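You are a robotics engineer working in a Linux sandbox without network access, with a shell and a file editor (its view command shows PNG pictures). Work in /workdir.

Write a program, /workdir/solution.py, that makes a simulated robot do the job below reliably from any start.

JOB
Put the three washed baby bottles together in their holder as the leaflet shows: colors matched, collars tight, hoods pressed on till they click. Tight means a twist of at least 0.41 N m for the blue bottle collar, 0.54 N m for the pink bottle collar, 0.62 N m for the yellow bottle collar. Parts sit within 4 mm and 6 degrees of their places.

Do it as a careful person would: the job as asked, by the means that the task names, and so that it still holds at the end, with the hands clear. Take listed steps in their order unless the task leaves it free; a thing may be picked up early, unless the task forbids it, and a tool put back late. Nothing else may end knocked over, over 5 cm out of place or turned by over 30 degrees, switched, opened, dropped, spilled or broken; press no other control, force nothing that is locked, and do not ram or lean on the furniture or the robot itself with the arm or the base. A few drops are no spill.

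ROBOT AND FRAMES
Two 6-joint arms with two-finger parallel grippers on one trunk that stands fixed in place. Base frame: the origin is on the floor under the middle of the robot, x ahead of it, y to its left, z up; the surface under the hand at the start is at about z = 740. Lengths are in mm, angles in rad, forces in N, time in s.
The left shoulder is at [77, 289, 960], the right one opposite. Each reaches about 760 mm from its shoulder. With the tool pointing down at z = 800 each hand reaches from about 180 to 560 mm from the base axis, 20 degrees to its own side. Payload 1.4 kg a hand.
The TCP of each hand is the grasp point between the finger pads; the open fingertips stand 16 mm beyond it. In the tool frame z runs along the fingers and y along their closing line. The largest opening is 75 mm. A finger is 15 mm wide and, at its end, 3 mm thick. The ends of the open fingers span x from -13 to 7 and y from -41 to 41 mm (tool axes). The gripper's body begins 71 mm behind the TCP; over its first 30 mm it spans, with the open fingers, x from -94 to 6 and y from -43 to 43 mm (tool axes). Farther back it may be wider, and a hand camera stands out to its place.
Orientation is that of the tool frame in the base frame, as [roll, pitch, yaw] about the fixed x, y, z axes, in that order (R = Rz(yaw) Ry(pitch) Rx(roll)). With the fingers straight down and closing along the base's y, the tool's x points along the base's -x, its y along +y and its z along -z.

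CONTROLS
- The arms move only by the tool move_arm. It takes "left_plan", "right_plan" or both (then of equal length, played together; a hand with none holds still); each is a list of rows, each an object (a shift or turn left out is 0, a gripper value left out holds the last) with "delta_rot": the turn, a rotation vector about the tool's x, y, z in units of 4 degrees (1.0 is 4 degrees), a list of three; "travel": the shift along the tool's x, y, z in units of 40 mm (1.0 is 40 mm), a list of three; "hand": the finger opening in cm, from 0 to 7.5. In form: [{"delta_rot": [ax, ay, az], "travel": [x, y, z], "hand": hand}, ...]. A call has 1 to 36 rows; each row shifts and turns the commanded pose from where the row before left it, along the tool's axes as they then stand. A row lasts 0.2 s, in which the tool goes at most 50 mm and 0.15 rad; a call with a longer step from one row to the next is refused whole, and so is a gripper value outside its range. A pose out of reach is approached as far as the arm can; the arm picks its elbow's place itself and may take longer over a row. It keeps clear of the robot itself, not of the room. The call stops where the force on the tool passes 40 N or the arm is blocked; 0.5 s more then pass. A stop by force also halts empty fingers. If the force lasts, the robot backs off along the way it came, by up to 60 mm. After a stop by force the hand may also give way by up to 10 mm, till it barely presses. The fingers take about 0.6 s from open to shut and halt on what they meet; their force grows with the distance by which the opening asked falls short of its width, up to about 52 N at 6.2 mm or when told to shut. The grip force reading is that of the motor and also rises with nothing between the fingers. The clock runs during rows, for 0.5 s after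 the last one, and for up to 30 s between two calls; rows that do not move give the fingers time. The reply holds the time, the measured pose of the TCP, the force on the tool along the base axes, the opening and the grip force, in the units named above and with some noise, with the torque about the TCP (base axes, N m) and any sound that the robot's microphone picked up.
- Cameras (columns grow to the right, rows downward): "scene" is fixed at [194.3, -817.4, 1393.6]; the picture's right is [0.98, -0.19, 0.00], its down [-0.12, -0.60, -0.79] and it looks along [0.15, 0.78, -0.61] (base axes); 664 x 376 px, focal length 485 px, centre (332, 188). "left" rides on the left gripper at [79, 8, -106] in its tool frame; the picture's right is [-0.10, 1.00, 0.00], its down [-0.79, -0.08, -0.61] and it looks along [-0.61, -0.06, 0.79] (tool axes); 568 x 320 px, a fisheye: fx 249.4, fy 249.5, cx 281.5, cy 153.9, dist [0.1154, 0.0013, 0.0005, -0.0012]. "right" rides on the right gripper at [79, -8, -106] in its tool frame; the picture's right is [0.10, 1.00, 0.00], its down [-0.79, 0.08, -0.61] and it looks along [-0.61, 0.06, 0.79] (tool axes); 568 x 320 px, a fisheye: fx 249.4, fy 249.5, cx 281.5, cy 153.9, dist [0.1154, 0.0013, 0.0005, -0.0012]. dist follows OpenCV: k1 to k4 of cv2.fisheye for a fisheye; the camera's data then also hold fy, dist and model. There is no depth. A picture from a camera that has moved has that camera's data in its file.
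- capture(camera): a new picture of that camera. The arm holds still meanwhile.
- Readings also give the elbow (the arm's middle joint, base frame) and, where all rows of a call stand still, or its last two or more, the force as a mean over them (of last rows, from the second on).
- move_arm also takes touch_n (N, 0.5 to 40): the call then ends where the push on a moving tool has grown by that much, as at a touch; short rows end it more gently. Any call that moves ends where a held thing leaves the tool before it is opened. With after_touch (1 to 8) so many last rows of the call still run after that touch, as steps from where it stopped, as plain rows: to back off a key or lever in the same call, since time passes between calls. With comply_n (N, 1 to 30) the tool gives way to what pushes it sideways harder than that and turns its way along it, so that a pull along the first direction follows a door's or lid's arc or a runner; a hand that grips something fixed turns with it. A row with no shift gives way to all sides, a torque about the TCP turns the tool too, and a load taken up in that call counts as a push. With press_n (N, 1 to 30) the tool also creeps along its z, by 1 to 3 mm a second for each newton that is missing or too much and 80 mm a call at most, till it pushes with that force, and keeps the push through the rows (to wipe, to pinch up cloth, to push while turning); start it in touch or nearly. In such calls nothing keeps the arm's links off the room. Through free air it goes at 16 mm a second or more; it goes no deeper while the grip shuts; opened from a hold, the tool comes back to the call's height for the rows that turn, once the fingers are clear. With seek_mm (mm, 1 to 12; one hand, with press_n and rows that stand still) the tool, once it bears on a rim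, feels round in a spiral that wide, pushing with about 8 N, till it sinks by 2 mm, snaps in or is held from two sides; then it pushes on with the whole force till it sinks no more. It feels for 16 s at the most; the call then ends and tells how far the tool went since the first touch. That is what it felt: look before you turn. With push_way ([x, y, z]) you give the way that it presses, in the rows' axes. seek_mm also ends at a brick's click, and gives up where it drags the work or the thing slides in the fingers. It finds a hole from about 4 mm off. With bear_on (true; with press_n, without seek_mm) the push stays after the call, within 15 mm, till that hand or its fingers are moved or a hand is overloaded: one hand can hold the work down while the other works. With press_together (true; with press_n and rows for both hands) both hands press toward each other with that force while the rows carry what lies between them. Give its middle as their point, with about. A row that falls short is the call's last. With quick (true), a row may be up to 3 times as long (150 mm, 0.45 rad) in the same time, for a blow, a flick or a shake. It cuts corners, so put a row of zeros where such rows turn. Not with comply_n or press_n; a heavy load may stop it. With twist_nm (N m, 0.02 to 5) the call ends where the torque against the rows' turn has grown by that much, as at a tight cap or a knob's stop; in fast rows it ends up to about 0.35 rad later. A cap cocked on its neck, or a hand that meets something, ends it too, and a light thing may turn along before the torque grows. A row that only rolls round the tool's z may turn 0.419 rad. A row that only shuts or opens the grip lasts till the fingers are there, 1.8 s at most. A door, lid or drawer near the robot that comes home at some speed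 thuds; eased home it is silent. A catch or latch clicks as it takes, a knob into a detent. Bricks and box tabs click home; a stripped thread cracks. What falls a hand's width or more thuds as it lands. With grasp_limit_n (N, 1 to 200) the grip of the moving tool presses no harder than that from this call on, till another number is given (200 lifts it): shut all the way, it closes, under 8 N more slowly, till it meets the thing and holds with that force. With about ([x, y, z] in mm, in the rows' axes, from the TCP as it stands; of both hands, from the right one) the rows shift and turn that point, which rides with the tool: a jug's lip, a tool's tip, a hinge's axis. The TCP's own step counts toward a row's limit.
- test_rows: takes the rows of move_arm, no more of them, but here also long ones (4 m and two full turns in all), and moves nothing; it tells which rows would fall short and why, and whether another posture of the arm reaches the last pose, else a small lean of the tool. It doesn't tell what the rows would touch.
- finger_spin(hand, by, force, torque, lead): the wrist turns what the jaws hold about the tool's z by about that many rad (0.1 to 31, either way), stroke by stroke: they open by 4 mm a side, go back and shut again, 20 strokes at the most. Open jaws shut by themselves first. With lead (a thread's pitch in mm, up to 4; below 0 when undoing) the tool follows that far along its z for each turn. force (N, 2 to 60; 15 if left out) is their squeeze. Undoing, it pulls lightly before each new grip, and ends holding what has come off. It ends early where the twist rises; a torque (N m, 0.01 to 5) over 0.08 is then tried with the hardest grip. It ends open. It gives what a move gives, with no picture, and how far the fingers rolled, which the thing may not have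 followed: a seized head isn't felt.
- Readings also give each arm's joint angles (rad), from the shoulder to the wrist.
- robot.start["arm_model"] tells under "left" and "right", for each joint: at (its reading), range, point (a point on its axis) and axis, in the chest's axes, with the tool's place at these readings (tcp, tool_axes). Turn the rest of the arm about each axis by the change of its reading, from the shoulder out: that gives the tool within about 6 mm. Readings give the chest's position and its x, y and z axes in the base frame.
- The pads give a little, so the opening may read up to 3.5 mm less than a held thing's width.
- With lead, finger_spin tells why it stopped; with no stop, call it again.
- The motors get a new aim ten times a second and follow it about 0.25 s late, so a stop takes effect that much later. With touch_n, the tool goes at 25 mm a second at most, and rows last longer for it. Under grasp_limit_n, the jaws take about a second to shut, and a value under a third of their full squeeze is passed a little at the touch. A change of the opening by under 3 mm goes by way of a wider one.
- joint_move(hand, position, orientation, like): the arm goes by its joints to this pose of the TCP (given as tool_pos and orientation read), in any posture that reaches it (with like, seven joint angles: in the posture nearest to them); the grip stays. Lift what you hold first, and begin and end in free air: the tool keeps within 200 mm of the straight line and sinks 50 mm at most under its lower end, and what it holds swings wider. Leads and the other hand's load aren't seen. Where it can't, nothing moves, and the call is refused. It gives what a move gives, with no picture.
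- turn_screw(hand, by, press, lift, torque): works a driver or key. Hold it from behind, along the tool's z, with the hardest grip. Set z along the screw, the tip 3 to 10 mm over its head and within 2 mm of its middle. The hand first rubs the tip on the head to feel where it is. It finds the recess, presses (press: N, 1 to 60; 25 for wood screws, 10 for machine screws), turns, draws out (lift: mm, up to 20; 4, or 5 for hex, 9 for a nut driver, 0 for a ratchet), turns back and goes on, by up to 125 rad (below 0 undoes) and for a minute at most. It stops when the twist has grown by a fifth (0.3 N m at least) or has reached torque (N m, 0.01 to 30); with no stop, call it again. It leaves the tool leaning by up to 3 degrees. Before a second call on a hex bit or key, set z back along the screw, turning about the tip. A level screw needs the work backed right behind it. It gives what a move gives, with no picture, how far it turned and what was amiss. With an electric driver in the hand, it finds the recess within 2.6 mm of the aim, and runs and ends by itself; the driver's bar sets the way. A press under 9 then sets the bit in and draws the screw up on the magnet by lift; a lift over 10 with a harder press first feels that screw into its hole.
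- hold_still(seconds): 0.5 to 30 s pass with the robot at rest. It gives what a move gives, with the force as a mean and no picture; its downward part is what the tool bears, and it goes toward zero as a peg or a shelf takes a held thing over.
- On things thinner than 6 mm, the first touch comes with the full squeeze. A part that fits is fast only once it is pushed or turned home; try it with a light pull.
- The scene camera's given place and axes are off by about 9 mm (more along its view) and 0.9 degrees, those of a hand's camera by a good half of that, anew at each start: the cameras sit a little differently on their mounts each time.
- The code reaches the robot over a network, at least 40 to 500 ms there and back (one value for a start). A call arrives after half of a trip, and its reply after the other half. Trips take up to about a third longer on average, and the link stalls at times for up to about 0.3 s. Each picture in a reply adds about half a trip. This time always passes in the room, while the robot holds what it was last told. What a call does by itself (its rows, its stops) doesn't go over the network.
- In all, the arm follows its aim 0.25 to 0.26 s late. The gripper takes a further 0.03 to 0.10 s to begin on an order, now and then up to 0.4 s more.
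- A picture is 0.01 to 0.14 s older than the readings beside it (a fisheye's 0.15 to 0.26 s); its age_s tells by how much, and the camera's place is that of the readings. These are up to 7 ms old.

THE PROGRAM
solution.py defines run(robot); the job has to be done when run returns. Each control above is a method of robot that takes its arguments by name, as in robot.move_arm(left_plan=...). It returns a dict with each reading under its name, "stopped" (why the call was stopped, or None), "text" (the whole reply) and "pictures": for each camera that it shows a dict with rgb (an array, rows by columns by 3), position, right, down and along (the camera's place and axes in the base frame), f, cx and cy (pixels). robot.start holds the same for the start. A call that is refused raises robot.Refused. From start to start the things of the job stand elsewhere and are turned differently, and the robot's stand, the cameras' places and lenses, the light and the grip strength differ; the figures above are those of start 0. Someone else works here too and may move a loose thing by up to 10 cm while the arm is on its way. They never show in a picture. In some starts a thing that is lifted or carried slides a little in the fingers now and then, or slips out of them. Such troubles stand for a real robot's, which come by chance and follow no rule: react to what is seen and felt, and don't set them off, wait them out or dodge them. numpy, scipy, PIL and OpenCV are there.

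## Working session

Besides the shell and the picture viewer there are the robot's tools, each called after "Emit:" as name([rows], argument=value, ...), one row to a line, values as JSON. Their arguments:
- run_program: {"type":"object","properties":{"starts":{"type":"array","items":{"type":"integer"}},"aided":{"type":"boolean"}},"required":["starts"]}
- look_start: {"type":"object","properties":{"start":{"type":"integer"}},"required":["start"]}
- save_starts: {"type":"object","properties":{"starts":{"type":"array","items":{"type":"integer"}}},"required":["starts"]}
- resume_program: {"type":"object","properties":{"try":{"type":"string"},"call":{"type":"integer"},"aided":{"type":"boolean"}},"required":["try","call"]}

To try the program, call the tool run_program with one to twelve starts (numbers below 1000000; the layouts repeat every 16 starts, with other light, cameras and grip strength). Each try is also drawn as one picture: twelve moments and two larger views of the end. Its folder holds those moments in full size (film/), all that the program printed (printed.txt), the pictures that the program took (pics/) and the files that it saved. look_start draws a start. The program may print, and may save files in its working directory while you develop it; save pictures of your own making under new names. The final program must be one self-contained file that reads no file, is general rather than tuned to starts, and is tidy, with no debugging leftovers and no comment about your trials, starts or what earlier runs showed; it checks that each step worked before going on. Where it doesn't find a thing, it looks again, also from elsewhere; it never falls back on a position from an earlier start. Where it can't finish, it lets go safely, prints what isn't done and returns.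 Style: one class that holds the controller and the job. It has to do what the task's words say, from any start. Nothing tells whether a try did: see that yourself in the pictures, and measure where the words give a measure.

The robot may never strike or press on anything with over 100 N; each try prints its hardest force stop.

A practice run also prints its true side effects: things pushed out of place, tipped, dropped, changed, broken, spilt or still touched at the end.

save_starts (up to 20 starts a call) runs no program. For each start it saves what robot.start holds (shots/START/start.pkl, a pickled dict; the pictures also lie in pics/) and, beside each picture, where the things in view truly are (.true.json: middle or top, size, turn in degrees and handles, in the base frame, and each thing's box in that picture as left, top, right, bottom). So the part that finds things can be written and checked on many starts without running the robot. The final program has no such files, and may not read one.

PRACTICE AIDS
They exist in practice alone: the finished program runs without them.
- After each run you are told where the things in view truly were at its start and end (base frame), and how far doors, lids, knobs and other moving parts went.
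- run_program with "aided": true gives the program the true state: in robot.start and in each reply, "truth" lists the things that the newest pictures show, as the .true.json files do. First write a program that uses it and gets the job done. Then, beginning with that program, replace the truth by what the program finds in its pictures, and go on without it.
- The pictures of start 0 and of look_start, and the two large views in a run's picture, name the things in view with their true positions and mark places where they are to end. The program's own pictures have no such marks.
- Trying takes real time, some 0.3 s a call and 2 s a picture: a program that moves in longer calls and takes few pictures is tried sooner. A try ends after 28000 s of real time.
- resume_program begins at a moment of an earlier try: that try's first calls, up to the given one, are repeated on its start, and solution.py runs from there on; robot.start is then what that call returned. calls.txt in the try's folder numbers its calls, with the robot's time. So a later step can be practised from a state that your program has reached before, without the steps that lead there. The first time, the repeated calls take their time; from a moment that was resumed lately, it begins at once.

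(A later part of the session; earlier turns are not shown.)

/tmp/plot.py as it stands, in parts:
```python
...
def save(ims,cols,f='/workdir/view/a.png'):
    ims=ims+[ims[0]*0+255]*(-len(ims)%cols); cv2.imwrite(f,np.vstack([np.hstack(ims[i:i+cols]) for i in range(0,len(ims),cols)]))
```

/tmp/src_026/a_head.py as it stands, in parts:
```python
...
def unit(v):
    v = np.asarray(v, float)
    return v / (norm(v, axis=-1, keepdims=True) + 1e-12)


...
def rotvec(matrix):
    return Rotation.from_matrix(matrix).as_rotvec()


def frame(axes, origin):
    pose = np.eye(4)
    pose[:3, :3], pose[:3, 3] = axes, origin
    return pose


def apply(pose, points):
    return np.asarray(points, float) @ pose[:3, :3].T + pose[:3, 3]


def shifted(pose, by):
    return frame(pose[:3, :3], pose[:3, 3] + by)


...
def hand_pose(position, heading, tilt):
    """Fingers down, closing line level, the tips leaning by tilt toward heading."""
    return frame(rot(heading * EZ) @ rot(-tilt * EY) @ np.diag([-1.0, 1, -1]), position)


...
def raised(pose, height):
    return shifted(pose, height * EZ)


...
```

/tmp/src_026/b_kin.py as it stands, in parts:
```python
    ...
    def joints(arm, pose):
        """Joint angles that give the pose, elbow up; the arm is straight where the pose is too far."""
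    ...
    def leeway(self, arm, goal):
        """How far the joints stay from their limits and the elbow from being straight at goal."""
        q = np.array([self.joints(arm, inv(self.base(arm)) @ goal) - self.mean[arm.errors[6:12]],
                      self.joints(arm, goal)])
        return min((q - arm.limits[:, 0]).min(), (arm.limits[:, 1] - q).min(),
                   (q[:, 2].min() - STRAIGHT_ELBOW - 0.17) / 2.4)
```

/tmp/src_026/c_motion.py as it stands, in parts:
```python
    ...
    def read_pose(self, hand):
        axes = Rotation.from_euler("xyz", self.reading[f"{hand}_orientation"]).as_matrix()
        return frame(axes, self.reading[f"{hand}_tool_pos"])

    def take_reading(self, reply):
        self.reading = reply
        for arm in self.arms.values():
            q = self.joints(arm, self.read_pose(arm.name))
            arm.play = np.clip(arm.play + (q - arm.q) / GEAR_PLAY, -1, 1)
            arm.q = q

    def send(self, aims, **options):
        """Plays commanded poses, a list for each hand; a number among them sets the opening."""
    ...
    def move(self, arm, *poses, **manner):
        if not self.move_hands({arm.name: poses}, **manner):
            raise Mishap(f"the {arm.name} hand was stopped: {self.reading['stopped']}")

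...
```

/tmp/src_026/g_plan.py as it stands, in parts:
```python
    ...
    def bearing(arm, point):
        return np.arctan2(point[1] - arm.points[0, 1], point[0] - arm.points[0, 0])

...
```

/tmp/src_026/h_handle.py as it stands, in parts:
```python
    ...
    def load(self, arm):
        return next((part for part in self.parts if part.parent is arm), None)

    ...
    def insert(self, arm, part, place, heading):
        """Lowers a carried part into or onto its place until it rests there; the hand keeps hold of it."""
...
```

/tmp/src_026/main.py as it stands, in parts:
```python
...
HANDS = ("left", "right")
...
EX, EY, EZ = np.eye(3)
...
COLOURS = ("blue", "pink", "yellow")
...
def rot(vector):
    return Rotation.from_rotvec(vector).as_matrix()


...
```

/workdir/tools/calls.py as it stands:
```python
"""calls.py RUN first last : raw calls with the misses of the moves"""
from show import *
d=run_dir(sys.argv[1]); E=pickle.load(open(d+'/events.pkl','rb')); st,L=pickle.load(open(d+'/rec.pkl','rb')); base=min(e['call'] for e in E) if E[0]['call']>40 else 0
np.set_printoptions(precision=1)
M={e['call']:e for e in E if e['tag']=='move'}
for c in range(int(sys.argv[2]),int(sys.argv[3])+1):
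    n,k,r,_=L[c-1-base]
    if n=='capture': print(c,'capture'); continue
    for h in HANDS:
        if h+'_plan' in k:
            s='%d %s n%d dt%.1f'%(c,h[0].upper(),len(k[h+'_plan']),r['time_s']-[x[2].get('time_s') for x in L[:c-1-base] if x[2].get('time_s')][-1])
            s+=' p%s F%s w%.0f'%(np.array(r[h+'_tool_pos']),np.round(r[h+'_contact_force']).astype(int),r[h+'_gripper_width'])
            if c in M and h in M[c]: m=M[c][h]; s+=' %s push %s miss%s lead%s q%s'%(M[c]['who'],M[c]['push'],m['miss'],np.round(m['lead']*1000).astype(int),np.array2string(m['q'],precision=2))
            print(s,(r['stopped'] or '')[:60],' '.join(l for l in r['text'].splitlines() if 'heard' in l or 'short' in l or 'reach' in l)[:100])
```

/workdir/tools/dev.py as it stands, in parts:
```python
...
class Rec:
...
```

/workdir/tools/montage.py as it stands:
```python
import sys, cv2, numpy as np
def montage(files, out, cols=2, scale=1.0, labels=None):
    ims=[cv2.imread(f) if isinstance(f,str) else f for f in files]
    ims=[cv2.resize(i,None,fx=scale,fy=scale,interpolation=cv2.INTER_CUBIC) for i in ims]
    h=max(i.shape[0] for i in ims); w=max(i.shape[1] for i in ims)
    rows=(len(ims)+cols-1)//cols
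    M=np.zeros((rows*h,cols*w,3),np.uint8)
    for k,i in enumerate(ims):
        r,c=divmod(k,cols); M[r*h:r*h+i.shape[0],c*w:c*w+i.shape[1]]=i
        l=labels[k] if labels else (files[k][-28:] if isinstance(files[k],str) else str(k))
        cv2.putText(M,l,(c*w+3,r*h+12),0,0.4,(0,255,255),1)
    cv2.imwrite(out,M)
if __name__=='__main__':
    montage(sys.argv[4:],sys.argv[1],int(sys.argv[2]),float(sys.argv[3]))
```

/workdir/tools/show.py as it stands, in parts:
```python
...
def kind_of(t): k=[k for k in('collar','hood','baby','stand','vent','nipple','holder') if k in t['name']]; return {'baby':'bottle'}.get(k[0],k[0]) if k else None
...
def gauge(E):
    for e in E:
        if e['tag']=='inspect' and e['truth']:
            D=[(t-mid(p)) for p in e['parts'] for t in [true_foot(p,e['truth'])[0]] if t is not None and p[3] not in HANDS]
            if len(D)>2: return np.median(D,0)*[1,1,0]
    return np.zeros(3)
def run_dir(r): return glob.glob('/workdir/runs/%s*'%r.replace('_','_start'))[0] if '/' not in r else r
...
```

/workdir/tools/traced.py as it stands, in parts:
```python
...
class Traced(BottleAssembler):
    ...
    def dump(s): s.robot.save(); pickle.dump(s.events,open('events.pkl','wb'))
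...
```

```bash
cd /workdir; export PYTHONWARNINGS=ignore; python tools/show.py 026_18 250 350 | cut -c1-130; python tools/calls.py 026_18 322 337 | cut -c1-200
```

```text
  254 insert R | nipple 1.16 z861.0 t0.8 err(-1.1 0.8 -1.0) t1 o: bo1.1 bo0.9 ve1.0 ve1.5 ni1.1
  256 insert R | nipple 1.13 z854.6 t1.4 err(-1.9 1.1 0.6) t1 o: bo1.1 bo1.0 ve1.5 ve1.3 ni1.1
  262 insert R | nipple 1.14 z852.7 t0.5 err(-1.7 1.3 -1.3) t0 o: bo1.1 bo1.0 ve1.6 ve1.5 ni1.1
  265 withdraw R | nipple 1.01 z853.4 t0.3 err(-0.7 0.0 -0.6) t0 o: ve1.6
265 fetch yellow collar yellow bottle right 0.50 take 0.62 give 0.06 ease 1.00
  267 reach_for R | collar 0.93 z739.9 t0.0 err(-0.5 -0.7 -0.1) t0 o: co1.0 co1.0
  269 reach_for R | collar 0.91 z739.9 t0.0 err(-0.5 -0.6 -0.1) t0 o: 
  274 pick_up R | collar 0.90 z740.6 t0.4 err(-1.2 -0.8 0.6) t1 o: 
275 fit_on right yellow collar yellow bottle 0.06
  277 insert R | collar 0.83 z907.9 t0.2 err(-0.9 0.4 0.9) t1 | bottle 1.11 z745.8 t0.4 err(0.1 0.4 -0.2) t0 || est(2.4 0.0 162.2)
  279 insert R | collar 0.84 z857.2 t0.8 err(-1.3 0.1 1.2) t0 o: bo1.1 bo1.2 ni0.8 ni1.1 cu0.7 cu0.7
  285 insert R | collar 0.85 z855.8 t0.3 err(-1.2 0.2 -0.2) t1 o: bo1.1 ve1.6 bo1.2 ni0.7 ni1.0 cu0.7 cu0.8
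  287 insert R | collar 0.87 z855.7 t1.9 err(-1.0 0.3 0.7) t1 o: bo1.1 ve1.6 bo1.2 ni0.9 ni1.1 cu0.6 cu0.8
  293 insert R | collar 0.83 z850.8 t0.1 err(-0.9 0.0 -0.2) t1 o: bo1.1 ve1.6 bo1.2 ni0.8 ni1.0 cu0.7 cu0.8
  295 insert R | collar 0.82 z855.1 t1.9 err(-0.6 0.5 2.1) t1 o: bo1.0 ve1.5 bo1.3 ni0.9 ni1.1 cu0.6 cu0.9
  301 insert R | collar 0.83 z850.4 t0.2 err(-1.3 0.3 0.4) t1 o: bo1.1 ve1.6 bo1.2 ni0.8 ni1.1 cu0.7 cu0.7
  303 insert R | collar 0.88 z858.6 t1.6 err(-1.4 0.1 1.6) t1 o: bo1.1 ve1.6 bo1.2 ni0.8 ni1.1 cu0.7 cu0.8
  308 insert R | collar 0.82 z856.5 t1.3 err(-0.7 0.9 0.5) t2 o: bo1.1 ve1.6 bo1.2 ni0.9 ni1.1 cu0.7 cu0.8
  310 insert R | collar 0.85 z856.8 t1.0 err(-1.8 -0.0 -0.2) t0 o: bo1.1 ve1.6 bo1.2 ni1.0 ni1.1 cu0.7 cu0.7
  316 insert R | collar 0.85 z855.9 t0.5 err(-1.2 0.4 -0.1) t2 o: bo1.1 ve1.6 bo1.2 ni0.9 ni1.1 cu0.7 cu0.7
  318 insert R | collar 0.88 z863.8 t1.4 err(-1.9 0.6 0.8) t0 o: bo1.1 ve1.6 ve1.6 bo1.3 ni1.0 ni1.1 cu0.7 cu0.8
  324 insert R | collar 0.83 z845.9 t1.0 err(-0.7 0.6 -0.1) t1 o: bo1.2 ve1.5 bo1.3 ni0.9 ni1.0 cu0.6 cu0.8
  327 withdraw R | collar 0.88 z846.3 t1.1 err(-1.1 0.8 0.3) t0 o: bo1.2 ni0.8
327 tighten yellow collar
327 run_down yellow collar
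  329 reach_for R | collar 0.82 z845.1 t1.2 err(0.2 0.4 -0.9) t0 o: bo1.1 ve1.4 ni0.8 ni0.9
  331 reach_for R | collar 0.83 z845.2 t1.1 err(0.3 0.3 -0.8) t0 o: 
336 Trying again: the right hand was stopped: stopped in row 17 (right hand): the arm was blocked; the commanded pose is now the m
336 get_clear 
338 tighten yellow collar
338 run_down yellow collar
  340 reach_for R | collar 0.88 z845.0 t1.2 err(0.7 -1.6 0.0) t0 o: bo0.8 ve1.4 ni0.9 ni1.0
  342 reach_for R | collar 0.71 z845.1 t1.2 err(0.6 -1.8 0.1) t0 o: 
347 Trying again: the right hand was stopped: stopped in row 16 (right hand): the arm was blocked; the commanded pose is now the m
347 get_clear 
349 tighten yellow collar
349 run_down yellow collar
322 R n7 dt2.3 p[ 633.3 -258.   880.1] F[5 0 5] w49 insert push 0 miss[ 5.8  0.5 12. ] lead[ 4 28 11  9  4 -4] q[ 0.08  0.87  1.05  0.61  1.58 -0.  ]  
323 R n7 dt2.3 p[ 625.4 -258.3  868.1] F[-5 -3  4] w49 insert push 4 miss[ -7.5  -0.6 -10.6] lead[  2  23 -14   4   3  -1] q[ 0.08  0.88  1.08  0.61  1.58 -0.  ]  
324 capture
325 R n4 dt3.1 p[ 626.  -259.   870.4] F[4 1 1] w68  
326 R n7 dt2.3 p[ 626.8 -259.   922.8] F[-6 -1 -2] w68 withdraw push None miss[ 0.4  0.3 -0.1] lead[  2  15 -15  15   1   0] q[ 0.08  0.86  0.9   0.8   1.58 -0.  ]  
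327 capture
328 R n20 dt6.1 p[ 626.9 -268.2  933.3] F[-8  4 -1] w68 travel push None miss[1.1 0.4 8.4] lead[-5 24 -6  9 -9 -7] q[-0.13  0.9   0.89  0.86  0.69 -1.04]  
329 capture
330 R n11 dt4.1 p[ 628.2 -269.6  864.3] F[0 1 1] w68 reach_for push None miss[ 1.4 -0.8  1.6] lead[-4 21  8 -4 -9 -6] q[-0.13  0.96  1.06  0.64  0.69 -1.04]  
331 capture
332 R n3 dt2.2 p[ 626.2 -265.9  861.3] F[-8  2  0] w68 settle push None miss[-0.7 -0.3 -1.9] lead[ 4 12  2 -6 -7 -2] q[-0.13  0.97  1.05  0.67  0.69 -1.04]  
333 R n3 dt1.5 p[ 626.9 -264.9  859.8] F[ 3 -2  0] w68 settle push None miss[ 0.   0.6 -3.7] lead[  3 -15   6  -2  -7  -4] q[-0.12  0.97  1.06  0.64  0.69 -1.04]  
334 R n3 dt1.5 p[ 627.1 -268.2  865.2] F[ 5 -1  0] w68 settle push None miss[-0.2  0.4  1. ] lead[ -4 -16   0  -3  -8  -3] q[-0.13  0.96  1.05  0.66  0.69 -1.04]  
335 R n1 dt1.8 p[ 627.2 -267.8  866.7] F[-2  1  0] w48  
336 R n17 dt4.8 p[ 626.1 -258.8  870.3] F[1 0 1] w48 run_down push 12 miss[ 2.1 -1.5  0.8] lead[0 0 0 0 0 0] q[ 0.18  0.68  1.64 -0.1   2.02  0.35] stopped in row 17 (right hand): the arm was blocked;
337 R n4 dt2.0 p[ 623.  -258.9  866.9] F[-2  0  0] w68  
```

```bash
cd /workdir; export PYTHONWARNINGS=ignore; cat > /tmp/t9.py <<'E'
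import sys; sys.path.insert(0,'/workdir/tools')
from show import *
np.set_printoptions(precision=0)
rows=[]
for r in '16 18 20 22 24 31'.split():
    d=run_dir('026_'+r); E=pickle.load(open(d+'/events.pkl','rb')); st,L=pickle.load(open(d+'/rec.pkl','rb'))
    a=pickle.load(open(sorted(glob.glob(d+'/state*.pkl'))[0],'rb')); M={e['call']:e for e in E if e['tag']=='move'}
    rp=lambda r,h:frame(Rotation.from_euler('xyz',r[h+'_orientation']).as_matrix(),r[h+'_tool_pos'])
    for h in HANDS:
        arm=a.arms[h]; aim=rp(st,h); good=True
        for c,(n,k,rep,_) in enumerate(L,1):
            if n!='move_arm' or h+'_plan' not in k: continue
            P=rp(rep,h); A=[]
            for row in k[h+'_plan']:
                aim=aim@frame(rot(np.radians(np.array(row.get('delta_rot',[0,0,0]))*4)),np.array(row.get('travel',[0,0,0]))*40); A.append(aim)
            if 'out of reach' in rep['text']: good=False
            m=M.get(c,{})
            if good and (m.get('push') or 0)>9:
                rows.append((norm((aim-P)[:3,3]),r,c,m['who'][:5],m['push'],len(A),(rep['stopped'] or '')[11:17],(aim-P)[:3,3],round(norm(rotvec(aim[:3,:3]@P[:3,:3].T)),2),(a.joints(arm,aim)-a.joints(arm,P))*1000,np.array(rep[h+'_contact_force']),'snap' in rep['text']))
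            if rep['stopped']: aim=P; good=True
rows.sort(key=lambda x:x[0]); print(len(rows))
for x in rows[::3]: print('%.0f'%x[0],*x[1:])
E
python /tmp/t9.py
```

```text
186
22 16 964 press 10 7  [-10.   4. -19.] 0.06 [ 2. 30.  8. 24. -9.  5.] [ 6. -3.  9.] False
27 16 949 press 10 7  [-14.   9. -22.] 0.08 [ 0. 26. 21. 36. -6.  3.] [ 4. -2.  9.] False
42 16 838 press 10 7  [-21. -17. -33.] 0.13 [ 3. 37. 34. 57. 23.  0.] [-3. -2.  9.] False
43 20 299 run_d 12 27  [-30.   1. -32.] 0.14 [-1. 64. 26. 56.  5. -7.] [-4. -1. 10.] False
44 20 425 run_d 12 27  [-30.   8. -31.] 0.15 [ -4.  63.  27.  60.  -0. -17.] [-3. -0. 10.] False
44 20 390 run_d 12 27  [-30.   8. -32.] 0.15 [ -5.  62.  29.  57.  -6. -11.] [-4.  0. 10.] False
45 20 411 run_d 12 27  [-30.   8. -32.] 0.15 [ -5.  65.  28.  57.   0. -12.] [-4.  1.  9.] False
45 20 517 run_d 12 27  [-28.  15. -33.] 0.14 [ -4.  58.  35.  55.   2. -13.] [-2.  1.  9.] False
46 20 538 run_d 12 27  [-27.  15. -34.] 0.14 [-7. 61. 37. 45. -0. -9.] [-4.  1. 10.] False
47 20 544 run_d 12 27  [-28.  16. -35.] 0.15 [ -8.  62.  36.  53.  -1. -23.] [-4.  1. 11.] False
49 16 480 run_d 12 27  [-24. -11. -41.] 0.15 [ 3. 84.  6. 61.  3.  5.] [-5. -2. 10.] False
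49 16 498 run_d 12 27  [-24. -11. -42.] 0.15 [ 2. 89.  1. 63.  4. 13.] [-5. -3. 10.] False
52 20 717 press 10 7  [-33.  20. -34.] 0.17 [-7. 42. 42. 85. 19. -4.] [ 2. -1.  8.] False
53 24 1239 press 10 7  [-27.  -7. -45.] 0.15 [ 2. 52. 40. 53.  7. -3.] [ 5.  0. 13.] False
55 16 705 run_d 12 22  [-34.  -8. -42.] 0.18 [ 5. 81. 10. 93.  0.  6.] [-4. -1.  9.] False
56 20 687 press 10 7  [-36.  17. -40.] 0.17 [-1. 54. 53. 69.  7. -4.] [ 1.  0. 14.] False
57 20 622 press 10 7  [-41.  11. -38.] 0.19 [-4. 52. 46. 87. -3. -4.] [-1. -0. 10.] False
59 16 965 press 17 7  [-27.  17. -50.] 0.18 [ -0.  79.  24.  72. -13.   2.] [ 4. -2. 14.] False
62 16 874 press 10 7  [-30.  24. -49.] 0.19 [-6. 63. 42. 80. -2. 13.] [-4.  3.  7.] False
66 16 581 run_d 12 22  [-29.  25. -54.] 0.19 [-3. 81. 40. 67. 29. -0.] [-6.  3. 10.] False
68 16 608 run_d 12 22  [-32.  26. -54.] 0.2 [-1. 76. 49. 71. 29. -5.] [-5.  2.  9.] False
71 16 935 press 17 7  [-37.  29. -54.] 0.22 [ -4.  68.  55. 100.  -2.   3.] [ 1.  0. 15.] False
77 22 561 run_d 12 19  [-39.  17. -64.] 0.23 [ -0.  89.  24. 110.  80.  -8.] [-4. -1.  9.] False
78 20 791 press 17 7  [-51.  30. -52.] 0.25 [ -9.  74.  70. 108.  32.  -8.] [ 1. -1. 16.] False
79 16 839 press 17 7  [-40. -32. -60.] 0.24 [  1.  79.  61. 101.  27.  -6.] [-2. -1. 16.] False
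82 20 733 press 17 7  [-54.  30. -53.] 0.26 [ -5.  73.  75. 113.  38.  -7.] [-1.  0. 16.] False
83 24 637 run_d 12 16  [-47. -15. -67.] 0.24 [  8.  79.  49. 111. -21.  -9.] [-5. -4.  9.] False
84 20 718 press 17 7  [-57.  32. -53.] 0.28 [ -7.  75.  69. 133.  34.  -2.] [ 1. -1. 15.] False
85 20 763 press 17 7  [-56.  32. -55.] 0.27 [ -9.  77.  75. 121.  27.  -8.] [ 0. -1. 17.] False
87 20 703 press 17 7  [-58.  32. -57.] 0.28 [ -6.  79.  79. 122.  32.  -6.] [-2.  1. 16.] False
89 20 623 press 17 7  [-67.  18. -56.] 0.29 [ -6.  82.  76. 135.  -2.  -4.] [-1. -0. 16.] False
91 24 652 run_d 12 15  [-52. -20. -72.] 0.27 [  6.  88.  48. 128. -12. -11.] [-3. -3. 10.] False
93 24 669 run_d 12 15  [-52. -23. -74.] 0.27 [  2.  87.  55. 130. -15.  -6.] [-4. -4.  9.] False
94 16 981 press 24 7  [-44.  26. -79.] 0.27 [  3. 136.  35.  99. -18.   7.] [-0.  1. 23.] False
98 24 1127 run_d 12 17  [-44.  29. -82.] 0.29 [ -6. 101.  18. 172.  60. -10.] [-3.  0. 12.] False
99 24 523 run_d 12 20  [-61. -16. -77.] 0.3 [  5.  85.  49. 173. -21.   6.] [-3. -1.  9.] False
101 24 1134 run_d 12 17  [-46.  30. -84.] 0.3 [ -6. 101.  25. 168.  60.  -6.] [-3.  1. 12.] False
101 16 891 press 24 7  [-57.  39. -75.] 0.33 [  2. 113.  51. 161.  -2.   6.] [ 0.  2. 18.] False
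103 24 1151 run_d 12 17  [-47.  29. -86.] 0.3 [ -6. 104.  30. 161.  56.  -3.] [-7.  2. 11.] False
104 18 347 run_d 12 16 row 16 [-65.  -6. -81.] 0.32 [  3.  81.  39. 205.  -6.  13.] [ 1. -0.  1.] False
105 16 936 press 24 7  [-57.  42. -78.] 0.33 [ -4. 110.  78. 140.  -1.   3.] [ 0.  0. 19.] False
107 20 807 press 24 7  [-74.  41. -65.] 0.36 [ -8. 106.  88. 163.  46.  -8.] [-2.  0. 20.] False
110 20 777 press 24 7  [-76.  42. -67.] 0.36 [ -7. 104.  95. 164.  39.  -7.] [-2.  0. 22.] False
111 18 413 run_d 12 15 row 15 [-66.  -8. -89.] 0.32 [  3.  92.  49. 181.  11.   4.] [-0. -0.  1.] False
112 16 840 press 24 7  [-59. -47. -83.] 0.35 [  0. 122.  80. 142.  34. -11.] [ 2.  2. 23.] False
113 20 764 press 24 7  [-78.  44. -68.] 0.37 [ -9. 109.  95. 170.  38.  -8.] [-1.  0. 23.] False
113 18 424 run_d 12 15 row 15 [-68.  -9. -90.] 0.34 [ -3.  92.  41. 209.  -5.  26.] [1. 0. 1.] False
114 18 380 run_d 12 16 row 16 [-67.  -8. -92.] 0.35 [ -1.  93.  31. 232.  -4.  23.] [2. 0. 1.] False
115 20 674 press 24 7  [-79.  42. -72.] 0.38 [ -5. 117. 103. 157.  36.  -5.] [ 1. -1. 24.] False
116 18 477 run_d 12 13 row 13 [-68.  -7. -94.] 0.34 [  2.  96.  34. 214.  15.  23.] [-0.  0. -0.] False
117 24 1225 press 17 7  [-65. -17. -95.] 0.34 [ -1. 140.  57. 139.   4. -10.] [-1. -1. 17.] False
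118 31 649 run_d 12 15 row 15 [-63. -29. -96.] 0.35 [ -0.  95.  42. 213. -18.  14.] [2. 0. 1.] False
120 18 457 run_d 12 14 row 14 [-69.  -7. -98.] 0.35 [  4.  95.  43. 210.  15.  10.] [-1.  1.  2.] False
123 18 488 run_d 12 13 row 13 [ -72.   -7. -100.] 0.36 [ -0.  91.  56. 212.   9.  30.] [ 0. -1.  0.] False
132 20 808 press 31 7  [-95.  53. -74.] 0.45 [ -9. 125. 119. 199.  63.  -8.] [-1.  1. 25.] False
136 16 982 press 31 7 row 7  [ -67.   41. -111.] 0.39 [  5. 184.  79. 126. -23.   9.] [ 1. -0.  4.] False
138 16 841 press 31 7  [-81. -61. -93.] 0.45 [  1. 147.  92. 206.  33.  -8.] [ 1.  0. 27.] True
139 20 720 press 31 7  [-102.   55.  -76.] 0.48 [ -7. 130. 114. 230.  68.  -3.] [ 0. -1. 25.] False
140 20 750 press 31 7  [-103.   55.  -77.] 0.48 [ -7. 135. 114. 229.  46.  -6.] [-1.  0. 26.] False
142 20 705 press 31 7  [-103.   56.  -79.] 0.48 [ -4. 135. 120. 225.  72.  -6.] [ 0. -1. 26.] False
149 16 922 press 31 7 row 7  [ -84.   58. -109.] 0.47 [  4. 171.  95. 204.   3.   2.] [ 1. -2.  6.] False
182 16 877 press 31 7 row 7  [-105.   78. -127.] 0.56 [ -8. 192. 142. 230.   2.   8.] [ 2. -1.  5.] False
```

```bash
cd /workdir; export PYTHONWARNINGS=ignore; cat > /tmp/t10.py <<'E'
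import sys; sys.path.insert(0,'/workdir/tools')
from show import *; from plot import *
np.set_printoptions(precision=0)
X=[]
for r in '16 18 20 22 24 31'.split():
    d=run_dir('026_'+r); E=[e for e in pickle.load(open(d+'/events.pkl','rb')) if e['tag']=='move']
    for e0,e in zip(E,E[1:]):
        h=[h for h in HANDS if h in e][0]
        if e['who']=='insert' and e['push']==0 and e[h]['load'][0]=='collar':
            def rel(e):
                T=e['truth']; c=[t for t in T if t['name']==e[h]['load'][1]+' bottle collar']; b=[t for t in T if t['name']==e[h]['load'][1]+' baby bottle']
                n=[t for t in T if 'nipple' in t['name'] and c and norm(np.array(t['centre'][:2])-c[0]['centre'][:2])<20]
                if not(c and b and n): return None
                return np.r_[np.array(c[0]['centre'][:2])-n[0]['centre'][:2],np.array(n[0]['centre'][:2])-b[0]['centre'][:2],c[0]['centre'][2]-10,c[0]['tilt'],b[0]['tilt']]
            if rel(e) is not None and rel(e0) is not None: X.append(np.r_[rel(e0),rel(e)])
X=np.array(X); print(len(X)); print('before: c-n, n-b, z, tilts | after'); print(X[X[:,11]<849].astype(int)); print(X[(X[:,11]>849)&(X[:,11]<854)].astype(int)[::2]); print(X[X[:,11]>=854].astype(int)[::4])
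E
python /tmp/t10.py
```

```text
123
before: c-n, n-b, z, tilts | after
[[ -2   1   0   0 861   0   0   0   0   0   0 846   0   0]
 [  3   0   0   0 863   0   0  -1  -1   1   1 846   0   0]
 [  1   0  -1   1 863   0   0   0   0  -1   1 847   0   0]
 [  0  -1   0   1 857   0   0   0   0   0   0 846   0   0]]
[[  0  -1   3   0 860   1   0   0   0   4   0 851   1   0]
 [  0   1   0   2 865   0   0   0   0   2   3 851   1   0]
 [  5   2   2   1 868   0   0  -1   0   2   0 850   1   0]
 [ -1   0   2  -1 863   0   0  -1  -1   3  -1 851   1   0]
 [  1   0  -1   1 862   0   0   1   0  -1   0 850   0   0]]
[[  4   1   0  -1 858   1   0   3   0   3   0 856   1   0]
 [  3   3  -1   0 864   0   0   3   2   2   2 857   1   0]
 [  2  -3   1   3 860   2   0   4  -1   3   4 857   1   1]
 [  3  -2  -2   0 863   0   0   3  -1   2   1 857   2   0]
 [  2   1  -1  -1 864   0   0   2   1   2  -1 857   2   1]
 [  2   1  -2   0 862   1   0   1   1   3   1 857   3   1]
 [  2  -2   1   1 860   0   0   3  -1   2   0 857   1   1]
 [  0  -2  -1   0 861   0   0   4  -1   1   1 857   2   0]
 [  4   1  -1   0 863   1   0   3   1   5   0 859   3   2]
 [  1   0   0   1 862   1   0   3   1   3   1 858   2   1]
 [  2  -1   2   0 863   1   0   3   0   6   1 859   3   3]
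 [  1   0   0   0 862   0   0   2   0   3   1 857   1   1]
 [  3   0   2   1 864   1   0   4  -1   4   0 858   1   1]
 [  3  -1   2   0 865   1   0   4  -3   2   0 857   1   0]
 [  4  -3   3  -1 866   1   0   4  -2   3  -2 857   1   1]
 [  5  -1  -1   1 864   1   0   4  -2   3  -1 857   0   0]
 [  2  -2   2  -1 860   4   0   3  -3   3  -2 856   2   0]
 [  4  -2   0  -1 865   3   0   4  -2   3  -2 856   2   0]
 [  7  -2   2   1 874   2   0   9  -3   7  -1 876   2   4]
 [  4  -2   3  -2 860   4   0   3  -2   6  -4 858   2   3]
 [  4  -3   2  -2 866   4   0   4  -3   5  -3 861   2   3]
 [  5  -1   3   0 867   3   0   5  -2   4  -1 860   2   1]
 [  3  -2   3  -1 863   1   0   2  -1   4  -1 857   2   1]
 [ -1  -1  -2   0 858   1   0   3   1   1   1 857   1   0]
 [  2   1   0   0 864   0   0   4   3   2   1 858   1   0]
 [  0   2   0   1 863   1   0   2   2   1   2 857   1   0]
 [  0   0   0   1 866   1   0   3   2   0   2 857   1   0]]
```

```bash
cd /workdir; export PYTHONWARNINGS=ignore; cat > /tmp/t11.py <<'E'
import sys; sys.path.insert(0,'/workdir/tools')
from show import *
np.set_printoptions(precision=0)
d=run_dir(sys.argv[1]); st,L=pickle.load(open(d+'/rec.pkl','rb')); E=pickle.load(open(d+'/events.pkl','rb')); M={e['call']:e for e in E if e['tag']=='move'}; base=min(e['call'] for e in E) if E[0]['call']>40 else 0
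col,kind=sys.argv[4:6]
for c in range(int(sys.argv[2]),int(sys.argv[3])+1):
    n,k,r,_=L[c-1-base]
    if n=='capture': continue
    h=[h for h in HANDS if h+'_plan' in k][0]; T={t['name']:t for t in r.get('truth',[])}; m=M.get(c,{})
    f=lambda n:'%s t%d'%(np.array(T[n]['centre']).astype(int),T[n]['tilt']) if n in T else '-'
    print(c,h[0],m.get('who',''),m.get('push',''),np.array(r[h+'_tool_pos']),'F',np.array(r[h+'_contact_force']),'w%.0f'%r[h+'_gripper_width'],f(col+' bottle '+kind),f(col+' baby bottle'),'SNAP' if 'snap' in r['text'] else '',(r['stopped'] or '')[:40])
E
python /tmp/t11.py 026_20 598 628 pink hood; python /tmp/t11.py 026_20 640 651 blue hood; python /tmp/t11.py 026_20 665 709 yellow hood
```

```text
598 l travel None [467. 207. 932.] F [ 4. -1. -0.] w48 [466 208 935] t1 [462 208 798] t0  
600 l insert None [465. 206. 890.] F [ 1. -1.  2.] w48 [465 207 894] t1 [462 208 798] t0  
602 l settle None [464. 206. 886.] F [-4.  1. -0.] w48 [463 207 889] t0 [462 208 798] t0  
603 l settle None [465. 206. 886.] F [-4.  1. -2.] w48 [464 207 891] t0 [462 208 798] t0  
604 l settle None [465. 206. 890.] F [ 4. -1. -2.] w48 [464 207 893] t0 [462 208 798] t0  
605 l insert 0 [467. 206. 879.] F [ 1. -1.  4.] w48 [466 207 884] t0 [463 208 798] t0  
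606 l insert 4 [466. 206. 879.] F [ 3. -2.  8.] w48 [466 207 884] t0 [463 208 798] t0  
608 l press_home 10 [465. 205. 878.] F [ 2. -0. 13.] w48 [466 207 884] t0 [463 208 798] t0  
609 l press_home 17 [463. 206. 875.] F [-0. -1. 19.] w48 [466 207 884] t0 [463 208 798] t0  
610 l press_home 24 [460. 207. 869.] F [ 1. -1. 22.] w48 [466 208 883] t3 [462 209 798] t1  
611 l press_home 31 [458. 207. 864.] F [ 2. -1. 27.] w48 [467 208 880] t8 [463 209 798] t0  
612 l get_clear None [458. 209. 924.] F [ 0. -1. -3.] w48 [459 210 927] t10 [463 209 798] t0  
613 l travel None [465. 203. 930.] F [ 6. -0.  2.] w48 [466 206 933] t8 [463 209 798] t0  
615 l insert None [464. 204. 889.] F [0. 1. 1.] w48 [465 206 893] t8 [463 209 798] t0  
617 l settle None [464. 205. 886.] F [-0. -0.  2.] w48 [465 206 890] t8 [463 209 798] t0  
618 l settle None [465. 207. 887.] F [ 7. -2. -1.] w48 [466 208 891] t8 [463 209 798] t0  
619 l insert 0 [466. 207. 876.] F [ 0. -1.  2.] w48 [467 208 881] t7 [463 209 798] t0  
620 l insert 4 [467. 207. 875.] F [-1. -0.  5.] w48 [468 208 880] t7 [464 209 799] t1  
622 l press_home 10 [466. 208. 874.] F [-1. -0. 10.] w48 [468 208 880] t7 [464 209 799] t1  
623 l press_home 17 [464. 207. 872.] F [-1. -0. 16.] w48 [468 208 880] t7 [464 209 799] t1  
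624 l press_home 24 [461. 206. 868.] F [-0. -0. 21.] w48 [469 208 880] t6 [465 209 799] t2  
625 l press_home 31 [457. 207. 862.] F [ 1.  0. 27.] w48 [465 208 878] t1 [464 209 799] t1 SNAP 
626 l   [465. 205. 872.] F [-4.  0.  1.] w68 [463 209 878] t0 [463 209 798] t0  
627 l withdraw None [463. 205. 928.] F [ 1.  0. -3.] w68 [463 209 878] t0 [463 209 798] t0  
640 l settle None [477. 292. 886.] F [-4. -1. -0.] w48 [475 292 889] t0 [474 296 798] t0  
641 l settle None [477. 294. 888.] F [ 1.  0. -2.] w48 [475 292 891] t0 [474 296 798] t0  
642 l settle None [478. 296. 888.] F [-1. -1. -2.] w48 [476 294 892] t0 [474 296 798] t0  
643 l insert 0 [479. 296. 880.] F [ 0. -0.  4.] w48 [477 295 884] t0 [474 296 798] t0  
644 l insert 4 [478. 296. 879.] F [1. 0. 6.] w48 [477 295 884] t0 [474 296 798] t0  
646 l press_home 10 [477. 296. 878.] F [ 3.  0. 14.] w48 [476 295 884] t0 [474 296 798] t0  
647 l press_home 17 [476. 297. 876.] F [ 2.  0. 20.] w48 [476 295 884] t0 [474 296 798] t0  
648 l press_home 24 [470. 296. 871.] F [ 0. -0. 24.] w48 [475 295 883] t2 [473 296 799] t2  
649 l press_home 31 [470. 297. 862.] F [ 2. -0. 27.] w48 [475 296 878] t1 [475 296 798] t0 SNAP 
650 l   [476. 295. 873.] F [-0.  0.  2.] w68 [475 296 878] t0 [475 296 798] t0  
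651 l withdraw None [474. 295. 926.] F [ 0.  0. -2.] w68 [475 296 878] t0 [475 296 798] t0  
665 l insert None [452. 113. 893.] F [1. 0. 2.] w48 [451 118 892] t1 [450 121 798] t0  
667 l settle None [451. 115. 889.] F [-5.  3. -1.] w48 [449 119 888] t0 [450 121 798] t0  
668 l settle None [453. 115. 891.] F [-4.  0. -1.] w48 [451 118 891] t0 [450 121 798] t0  
669 l insert 0 [455. 114. 884.] F [-0.  0.  3.] w48 [453 118 884] t1 [449 121 798] t0  
670 l insert 4 [454. 115. 884.] F [ 3. -1.  8.] w48 [453 118 884] t1 [450 121 798] t0  
672 l press_home 10 [454. 115. 882.] F [ 0. -1. 14.] w48 [453 118 884] t1 [449 121 798] t0  
673 l press_home 17 [451. 116. 881.] F [ 1. -1. 19.] w48 [452 118 884] t1 [449 121 798] t0  
674 l press_home 24 [448. 117. 875.] F [ 1. -1. 24.] w48 [452 118 884] t0 [449 121 798] t0  
675 l press_home 31 [447. 116. 871.] F [ 1. -0. 30.] w48 [452 118 883] t2 [449 122 798] t0  
676 l get_clear None [450. 119. 928.] F [ 1. -1. -2.] w48 [447 121 927] t5 [450 122 798] t0  
677 l travel None [455. 118. 935.] F [ 4. -2.  1.] w48 [452 120 934] t2 [450 122 798] t0  
679 l insert None [453. 114. 893.] F [1. 1. 2.] w48 [452 119 893] t2 [450 122 798] t0  
681 l settle None [453. 116. 892.] F [-0.  0.  2.] w48 [451 119 891] t2 [450 122 798] t0  
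682 l settle None [453. 117. 891.] F [-1.  0.  2.] w48 [451 119 891] t2 [450 122 798] t0  
683 l settle None [455. 118. 892.] F [-1. -0. -2.] w48 [452 121 891] t2 [450 122 798] t0  
684 l insert 0 [453. 114. 884.] F [0. 0. 2.] w48 [452 119 883] t2 [450 122 798] t0  
685 l insert 4 [453. 114. 883.] F [1. 0. 6.] w48 [452 119 883] t2 [450 122 798] t0  
687 l press_home 10 [452. 114. 881.] F [ 1.  0. 14.] w48 [452 118 883] t2 [450 122 798] t0  
688 l press_home 17 [450. 115. 880.] F [-1.  1. 19.] w48 [451 119 883] t2 [450 122 798] t0  
689 l press_home 24 [447. 116. 873.] F [ 1. -0. 23.] w48 [451 118 882] t3 [450 122 798] t0  
690 l press_home 31 [446. 117. 869.] F [-0. -0. 28.] w48 [452 118 881] t6 [450 122 798] t0  
691 l get_clear None [445. 118. 927.] F [-0.  1. -3.] w48 [444 120 926] t8 [451 122 798] t0  
692 l travel None [454. 116. 934.] F [ 4. -3.  1.] w48 [452 118 933] t6 [451 122 798] t0  
694 l insert None [455. 119. 894.] F [0. 0. 2.] w48 [453 121 894] t6 [451 122 798] t0  
696 l settle None [454. 114. 891.] F [-0.  1.  1.] w48 [453 118 891] t5 [451 122 798] t0  
697 l settle None [454. 117. 891.] F [ 4. -2.  1.] w48 [452 119 890] t5 [451 122 798] t0  
698 l settle None [455. 118. 892.] F [-1. -0. -2.] w48 [452 120 891] t6 [451 122 798] t0  
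699 l insert 0 [456. 118. 883.] F [ 2. -1.  3.] w48 [454 120 883] t5 [451 122 799] t0  
700 l insert 4 [454. 117. 879.] F [-4.  1.  5.] w48 [452 120 880] t5 [451 121 798] t0  
702 l press_home 10 [453. 118. 878.] F [-0. -0. 10.] w48 [453 120 880] t5 [451 121 798] t0  
703 l press_home 17 [452. 118. 876.] F [-2.  1. 16.] w48 [453 119 880] t5 [451 121 799] t1  
704 l press_home 24 [450. 118. 873.] F [-1.  0. 21.] w48 [454 119 879] t5 [452 121 799] t1  
705 l press_home 31 [448. 119. 867.] F [ 0. -1. 26.] w48 [454 119 879] t4 [452 121 799] t1  
706 l get_clear None [446. 121. 927.] F [-0.  1. -2.] w48 [444 124 926] t5 [438 128 847] t5 SNAP 
707 l travel None [456. 120. 933.] F [ 4. -2. -0.] w48 [454 122 932] t3 [452 126 853] t3  
709 l insert None [452. 114. 890.] F [-0.  0.  1.] w48 [450 118 890] t3 [448 122 811] t3  
```

```bash
cd /workdir; export PYTHONWARNINGS=ignore; cat > tools/bias.py <<'E'
"""errors of held and target parts at the inspections of insert, in the frame (ahead of the hand, left, up)"""
from show import *
import collections
np.set_printoptions(precision=1)
S=collections.defaultdict(list)
HT={'bottle':105,'vent':75,'nipple':37,'collar':20,'hood':48}
def tru(p,truth,off):
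    k,c,P,_=p; m=apply(P,EZ*HT[k]/2)+off
    C=[np.array(t['centre'])for t in truth if kind_of(t)==k and (c not in COLOURS or c in t['name'])]
    if not C: return None
    t=min(C,key=lambda t:norm(t-m)); return m-t if norm(m-t)<8 else None
for r in sys.argv[1:]:
    d=run_dir(r); E=pickle.load(open(d+'/events.pkl','rb')); off=gauge(E); G=collections.defaultdict(list); n=0
    for e in E:
        if e['tag']=='call' and e['name']=='fit_on': n+=1
        if e['tag']=='inspect' and e['who']=='insert' and e['truth']:
            p=e['parts'][e['needed'][0]]; z=e['tools'][e['hand']][:3,2]; A=np.array([unit(z*[1,1,0]),np.cross(EZ,unit(z*[1,1,0])),EZ])
            eh=tru(p,e['truth'],off)
            if eh is None or p[2][2,3]>880: continue
            G[n,p[0],'held'].append(A@eh)
            for q in e['parts']:
                if q[3] not in HANDS and q[0] in HT and norm((q[2]-p[2])[:2,3])<12:
                    eq=tru(q,e['truth'],off)
                    if eq is not None: G[n,p[0],q[0]].append(A@(eh-eq))
    for k,v in G.items(): S[k[1:]].append(np.mean(v,0))
for k,v in sorted(S.items()): print(k,len(v),'mean',np.mean(v,0),'sd',np.std(v,0))
E
python tools/bias.py 026_16 026_18 026_20 026_22 026_24 026_31; python - <<'E'
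import pickle
st,L=pickle.load(open('/workdir/runs/026_start20/rec.pkl','rb'))
for t in L[600][2]['truth'][:8]: print({k:v for k,v in t.items() if k not in('box','handles')})
E
```

```text
('bottle', 'collar') 11 mean [ 1.1 -0.1 -0.3] sd [0.6 0.3 0.4]
('bottle', 'held') 29 mean [0.3 0.4 0.3] sd [0.9 1.1 0.7]
('bottle', 'nipple') 11 mean [-0.4 -0.1  0.3] sd [1.  0.5 0.4]
('bottle', 'vent') 7 mean [-0.1 -0.1  0.3] sd [0.6 0.9 0.1]
('collar', 'bottle') 29 mean [-0.9 -0.  -0.2] sd [1.1 0.4 0.5]
('collar', 'held') 29 mean [-1.5  0.1 -0.4] sd [1.1 0.3 0.5]
('collar', 'nipple') 29 mean [-0.8 -0.1 -0. ] sd [1.2 0.5 0.6]
('collar', 'vent') 29 mean [-0.8 -0.1  0.1] sd [1.2 0.7 0.6]
('hood', 'bottle') 25 mean [-1.9  0.3 -0.4] sd [0.8 0.7 0.8]
('hood', 'collar') 25 mean [-1.1  0.1  0.1] sd [0.8 0.6 0.6]
('hood', 'held') 25 mean [-0.8  0.2 -0.5] sd [0.8 0.7 0.3]
('hood', 'nipple') 25 mean [-1.1 -0.1 -0.3] sd [0.9 0.6 0.9]
('hood', 'vent') 12 mean [-1.4  0.3  0.4] sd [1.  0.4 0.9]
('nipple', 'bottle') 20 mean [-0.5  0.3 -0.4] sd [1.2 0.4 0.9]
('nipple', 'held') 21 mean [-0.6  0.3 -0.5] sd [1.2 0.4 0.9]
('nipple', 'vent') 20 mean [0.1 0.  0. ] sd [2.  0.4 1.1]
('vent', 'bottle') 19 mean [-0.1  0.2 -1.2] sd [0.6 0.4 0.4]
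('vent', 'held') 19 mean [-0.2  0.3 -0.9] sd [0.7 0.6 0.4]
{'name': 'bottle holder', 'centre': [463.0, 209.0, 758.0], 'size': [256.0, 80.0, 36.0], 'yaw': -98.0, 'tilt': 0, 'foot_top_z': [740.0, 776.0]}
{'name': 'blue baby bottle', 'centre': [474.0, 296.0, 798.0], 'size': [52.0, 52.0, 105.0], 'yaw': 67.0, 'tilt': 0, 'foot_top_z': [746.0, 851.0]}
{'name': 'bottle nipple', 'centre': [474.0, 296.0, 872.0], 'size': [34.0, 34.0, 37.0], 'yaw': -117.0, 'tilt': 0, 'foot_top_z': [854.0, 891.0]}
{'name': 'pink baby bottle', 'centre': [462.0, 208.0, 798.0], 'size': [52.0, 52.0, 105.0], 'yaw': 137.0, 'tilt': 0, 'foot_top_z': [746.0, 851.0]}
{'name': 'bottle nipple', 'centre': [449.0, 122.0, 872.0], 'size': [34.0, 34.0, 37.0], 'yaw': -35.0, 'tilt': 0, 'foot_top_z': [854.0, 891.0]}
{'name': 'yellow baby bottle', 'centre': [449.0, 121.0, 798.0], 'size': [52.0, 52.0, 105.0], 'yaw': -80.0, 'tilt': 0, 'foot_top_z': [746.0, 851.0]}
{'name': 'bottle nipple', 'centre': [462.0, 209.0, 872.0], 'size': [34.0, 34.0, 37.0], 'yaw': -11.0, 'tilt': 0, 'foot_top_z': [854.0, 891.0]}
{'name': 'blue bottle collar', 'centre': [474.0, 296.0, 850.0], 'size': [49.0, 49.0, 20.0], 'yaw': 38.0, 'tilt': 0, 'foot_top_z': [840.0, 860.0]}
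```

```bash
cd /workdir; export PYTHONWARNINGS=ignore
python - <<'E'
import pickle,numpy as np
st,L=pickle.load(open('/workdir/runs/026_start24/rec.pkl','rb'))
for lo,hi in((0,200),(200,400),(400,600),(600,800),(800,1000),(1000,1100),(1100,1250)):
    S=L[lo:hi]; m=[(len(k.get('left_plan',k.get('right_plan'))),t) for n,k,r,t in S if n=='move_arm']; m=np.array(m)
    print(lo,'capture %.2f'%np.mean([t for n,k,r,t in S if n=='capture']),'move a+b*rows',np.polyfit(m[:,0],m[:,1],1)[::-1].round(2),'mean rows',m[:,0].mean().round(1))
E
nproc; top -bn1 | head -12
```

```text
0 capture 1.84 move a+b*rows [1.37 0.23] mean rows 8.8
200 capture 1.85 move a+b*rows [2.54 0.29] mean rows 6.0
400 capture 1.65 move a+b*rows [2.71 0.3 ] mean rows 7.1
600 capture 1.66 move a+b*rows [2.85 0.33] mean rows 7.3
800 capture 1.69 move a+b*rows [2.4 0.5] mean rows 5.4
1000 capture 1.61 move a+b*rows [2.41 0.44] mean rows 5.4
1100 capture 1.59 move a+b*rows [3.27 0.28] mean rows 8.8
2
top - 04:45:38 up  8:43,  0 users,  load average: 0.01, 0.07, 0.08
Tasks: 79 total, 1 running, 78 sleep, 0 d-sleep, 0 stopped, 0 zombie
%Cpu(s):  0.0 us,  2.4 sy,  0.0 ni, 97.6 id,  0.0 wa,  0.0 hi,  0.0 si,  0.0 st 
MiB Mem :   3984.7 total,   3404.9 free,    381.7 used,    428.7 buff/cache     
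MiB Swap:      0.0 total,      0.0 free,      0.0 used.   3603.0 avail Mem 

  PID USER      PR  NI    VIRT    RES    SHR S  %CPU  %MEM     TIME+ COMMAND
    1 root      10 -10   66276  13808  10128 S   0.0   0.3   1:52.86 process_a+
    2 root      20   0       0      0      0 S   0.0   0.0   0:00.01 kthreadd
    3 root      20   0       0      0      0 S   0.0   0.0   0:00.00 pool_work+
    4 root       0 -20       0      0      0 I   0.0   0.0   0:00.00 kworker/R+
    5 root       0 -20       0      0      0 I   0.0   0.0   0:00.00 kworker/R+
```

```bash
cd /workdir; export PYTHONWARNINGS=ignore; cat > solution.py <<'E'
import sys; sys.path.insert(0,'/workdir/tools')
from traced import *
def run(robot):
    R=Rec(robot); a=Traced(R); out=[]
    for hand in ('right',):
      arm=a.arms[hand]
      def rows(*poses):
        P=arm.aim; r=[]
        for T in poses:
            r.append({'travel':(((T-P)[:3,3]@P[:3,:3])/40).tolist(),'delta_rot':(np.degrees(rotvec(P[:3,:3].T@T[:3,:3]))/4).tolist()}); P=T
        return r
      for x,y,tilt,sw in product((190,220,250,290),(-350,-200,-50,50,150,250),(.35,.65),(-1.2,0,1.2)):
        p=np.array([x,y,755.]); T=hand_pose(p,a.bearing(arm,p)+sw,tilt)
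        if a.leeway(arm,T)<0.02: continue
        r=R.test_rows(right_plan=rows(hand_pose([350,(y-200)/2,950],0.3*(y>0),.3),raised(T,100),T)); out.append((x,y,tilt,sw,a.joints(arm,T),r['text'],{k:v for k,v in r.items() if k not in('truth','text')}))
    pickle.dump(out,open('map.pkl','wb')); print(out[0][5:]); 
    T=hand_pose([520,-150,880],.3,.5); a.move(arm,T); P=a.read_pose('right'); t=a.reading['time_s']
    r=R.joint_move(hand='right',position=a.reading['right_tool_pos'],orientation=a.reading['right_orientation'],like=a.reading['right_joint angles']); a.take_reading(r)
    print('joint_move',r['time_s']-t,(a.read_pose('right')-P)[:3,3],r['right_contact_force'],r['text'][-300:])
    arm.aim=P
    for i in range(6):
        a.send({'right':[shifted(arm.aim,[(-1)**i*-30,(-1)**i*30,(-1)**i*30])]*4}); print((arm.aim-a.read_pose('right'))[:3,3],(a.joints(arm,arm.aim)-arm.q)*1000)
    R.save()
E
```

```text
(no output)
```

Emit:
run_program(starts=[16])

```text
start 16: the program crashed; ended at 10 s after 122 calls; force stops 0; side effects: none; picture: runs/027_start16/film.png
truly, at the start (base frame, mm): bottle holder middle [501.0, -95.0, 758.0], turned -89.0 degrees; blue baby bottle middle [439.0, 88.0, 792.0], turned -38.0 degrees; bottle vent middle [370.0, -307.0, 789.0], turned -80.0 degrees; bottle nipple middle [220.0, 149.0, 758.0], turned 20.0 degrees; pink baby bottle middle [583.0, 171.0, 792.0], turned -73.0 degrees; bottle vent middle [427.0, -298.0, 789.0], turned -80.0 degrees; bottle nipple middle [597.0, -29.0, 758.0], turned 174.0 degrees; yellow baby bottle middle [342.0, -176.0, 792.0], turned 7.0 degrees; bottle vent middle [484.0, -288.0, 789.0], turned -80.0 degrees; bottle nipple middle [363.0, -389.0, 758.0], turned 122.0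 degrees; blue bottle collar middle [268.0, -185.0, 750.0], turned -93.0 degrees; blue bottle hood middle [257.0, -358.0, 764.0], turned -27.0 degrees; pink bottle collar middle [308.0, 111.0, 750.0], turned -109.0 degrees; pink bottle hood middle [414.0, -114.0, 764.0], turned 4.0 degrees; yellow bottle collar middle [317.0, -15.0, 750.0], turned -86.0 degrees; yellow bottle hood middle [398.0, -20.0, 764.0], turned -25.0 degrees
truly, at the end (base frame, mm): bottle holder middle [501.0, -95.0, 758.0], turned -89.0 degrees; blue baby bottle middle [439.0, 88.0, 792.0], turned -38.0 degrees; bottle vent middle [370.0, -307.0, 789.0], turned -80.0 degrees; bottle nipple middle [220.0, 149.0, 758.0], turned 20.0 degrees; pink baby bottle middle [583.0, 171.0, 792.0], turned -73.0 degrees; bottle vent middle [427.0, -298.0, 789.0], turned -80.0 degrees; bottle nipple middle [597.0, -29.0, 758.0], turned 174.0 degrees; yellow baby bottle middle [342.0, -176.0, 792.0], turned 7.0 degrees; bottle vent middle [484.0, -288.0, 789.0], turned -80.0 degrees; bottle nipple middle [363.0, -389.0, 758.0], turned 122.0 degrees; blue bottle collar middle [268.0, -185.0, 750.0], turned -93.0 degrees; blue bottle hood middle [257.0, -358.0, 764.0], turned -27.0 degrees; pink bottle collar middle [308.0, 111.0, 750.0], turned -109.0 degrees; pink bottle hood middle [414.0, -114.0, 764.0], turned 4.0 degrees; yellow bottle collar middle [317.0, -15.0, 750.0], turned -86.0 degrees; yellow bottle hood middle [398.0, -20.0, 764.0], turned -25.0 degrees
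("right hand would fall short: row 2, 3 (row 2: the arm would meet the robot's body; short by 19.0 mm and 0.157 rad; no clear posture reaches the last pose from here)", {'stopped': None, 'right hand would fall short': "row 2, 3 (row 2: the arm would meet the robot's body; short by 19.0 mm and 0.157 rad; no clear posture reaches the last pose from here)", 'pictures': {}})
Traceback (most recent call last):
  File "solution.py", line 17, in run
    T=hand_pose([520,-150,880],.3,.5); a.move(arm,T); P=a.read_pose('right'); t=a.reading['time_s']
                                       ~~~~~~^^^^^^^
  File "/workdir/src/main.py", line 450, in move
    if not self.move_hands({arm.name: poses}, **manner):
           ~~~~~~~~~~~~~~~^^^^^^^^^^^^^^^^^^^^^^^^^^^^^
  File "/workdir/tools/traced.py", line 23, in move_hands
    s.note('move',who=[f.name for f in traceback.extract_stack() if f.filename.endswith('main.py') and f.name!='move'][-1],push=k.get('push'),
                      ~~~~~~~~~~~~~~~~~~~~~~~~~~~~~~~~~~~~~~~~~~~~~~~~~~~~~~~~~~~~~~~~~~~~~~~~~~~~~~~~~~~~~~~~~~~~~~~~^^^^
IndexError: list index out of range
```

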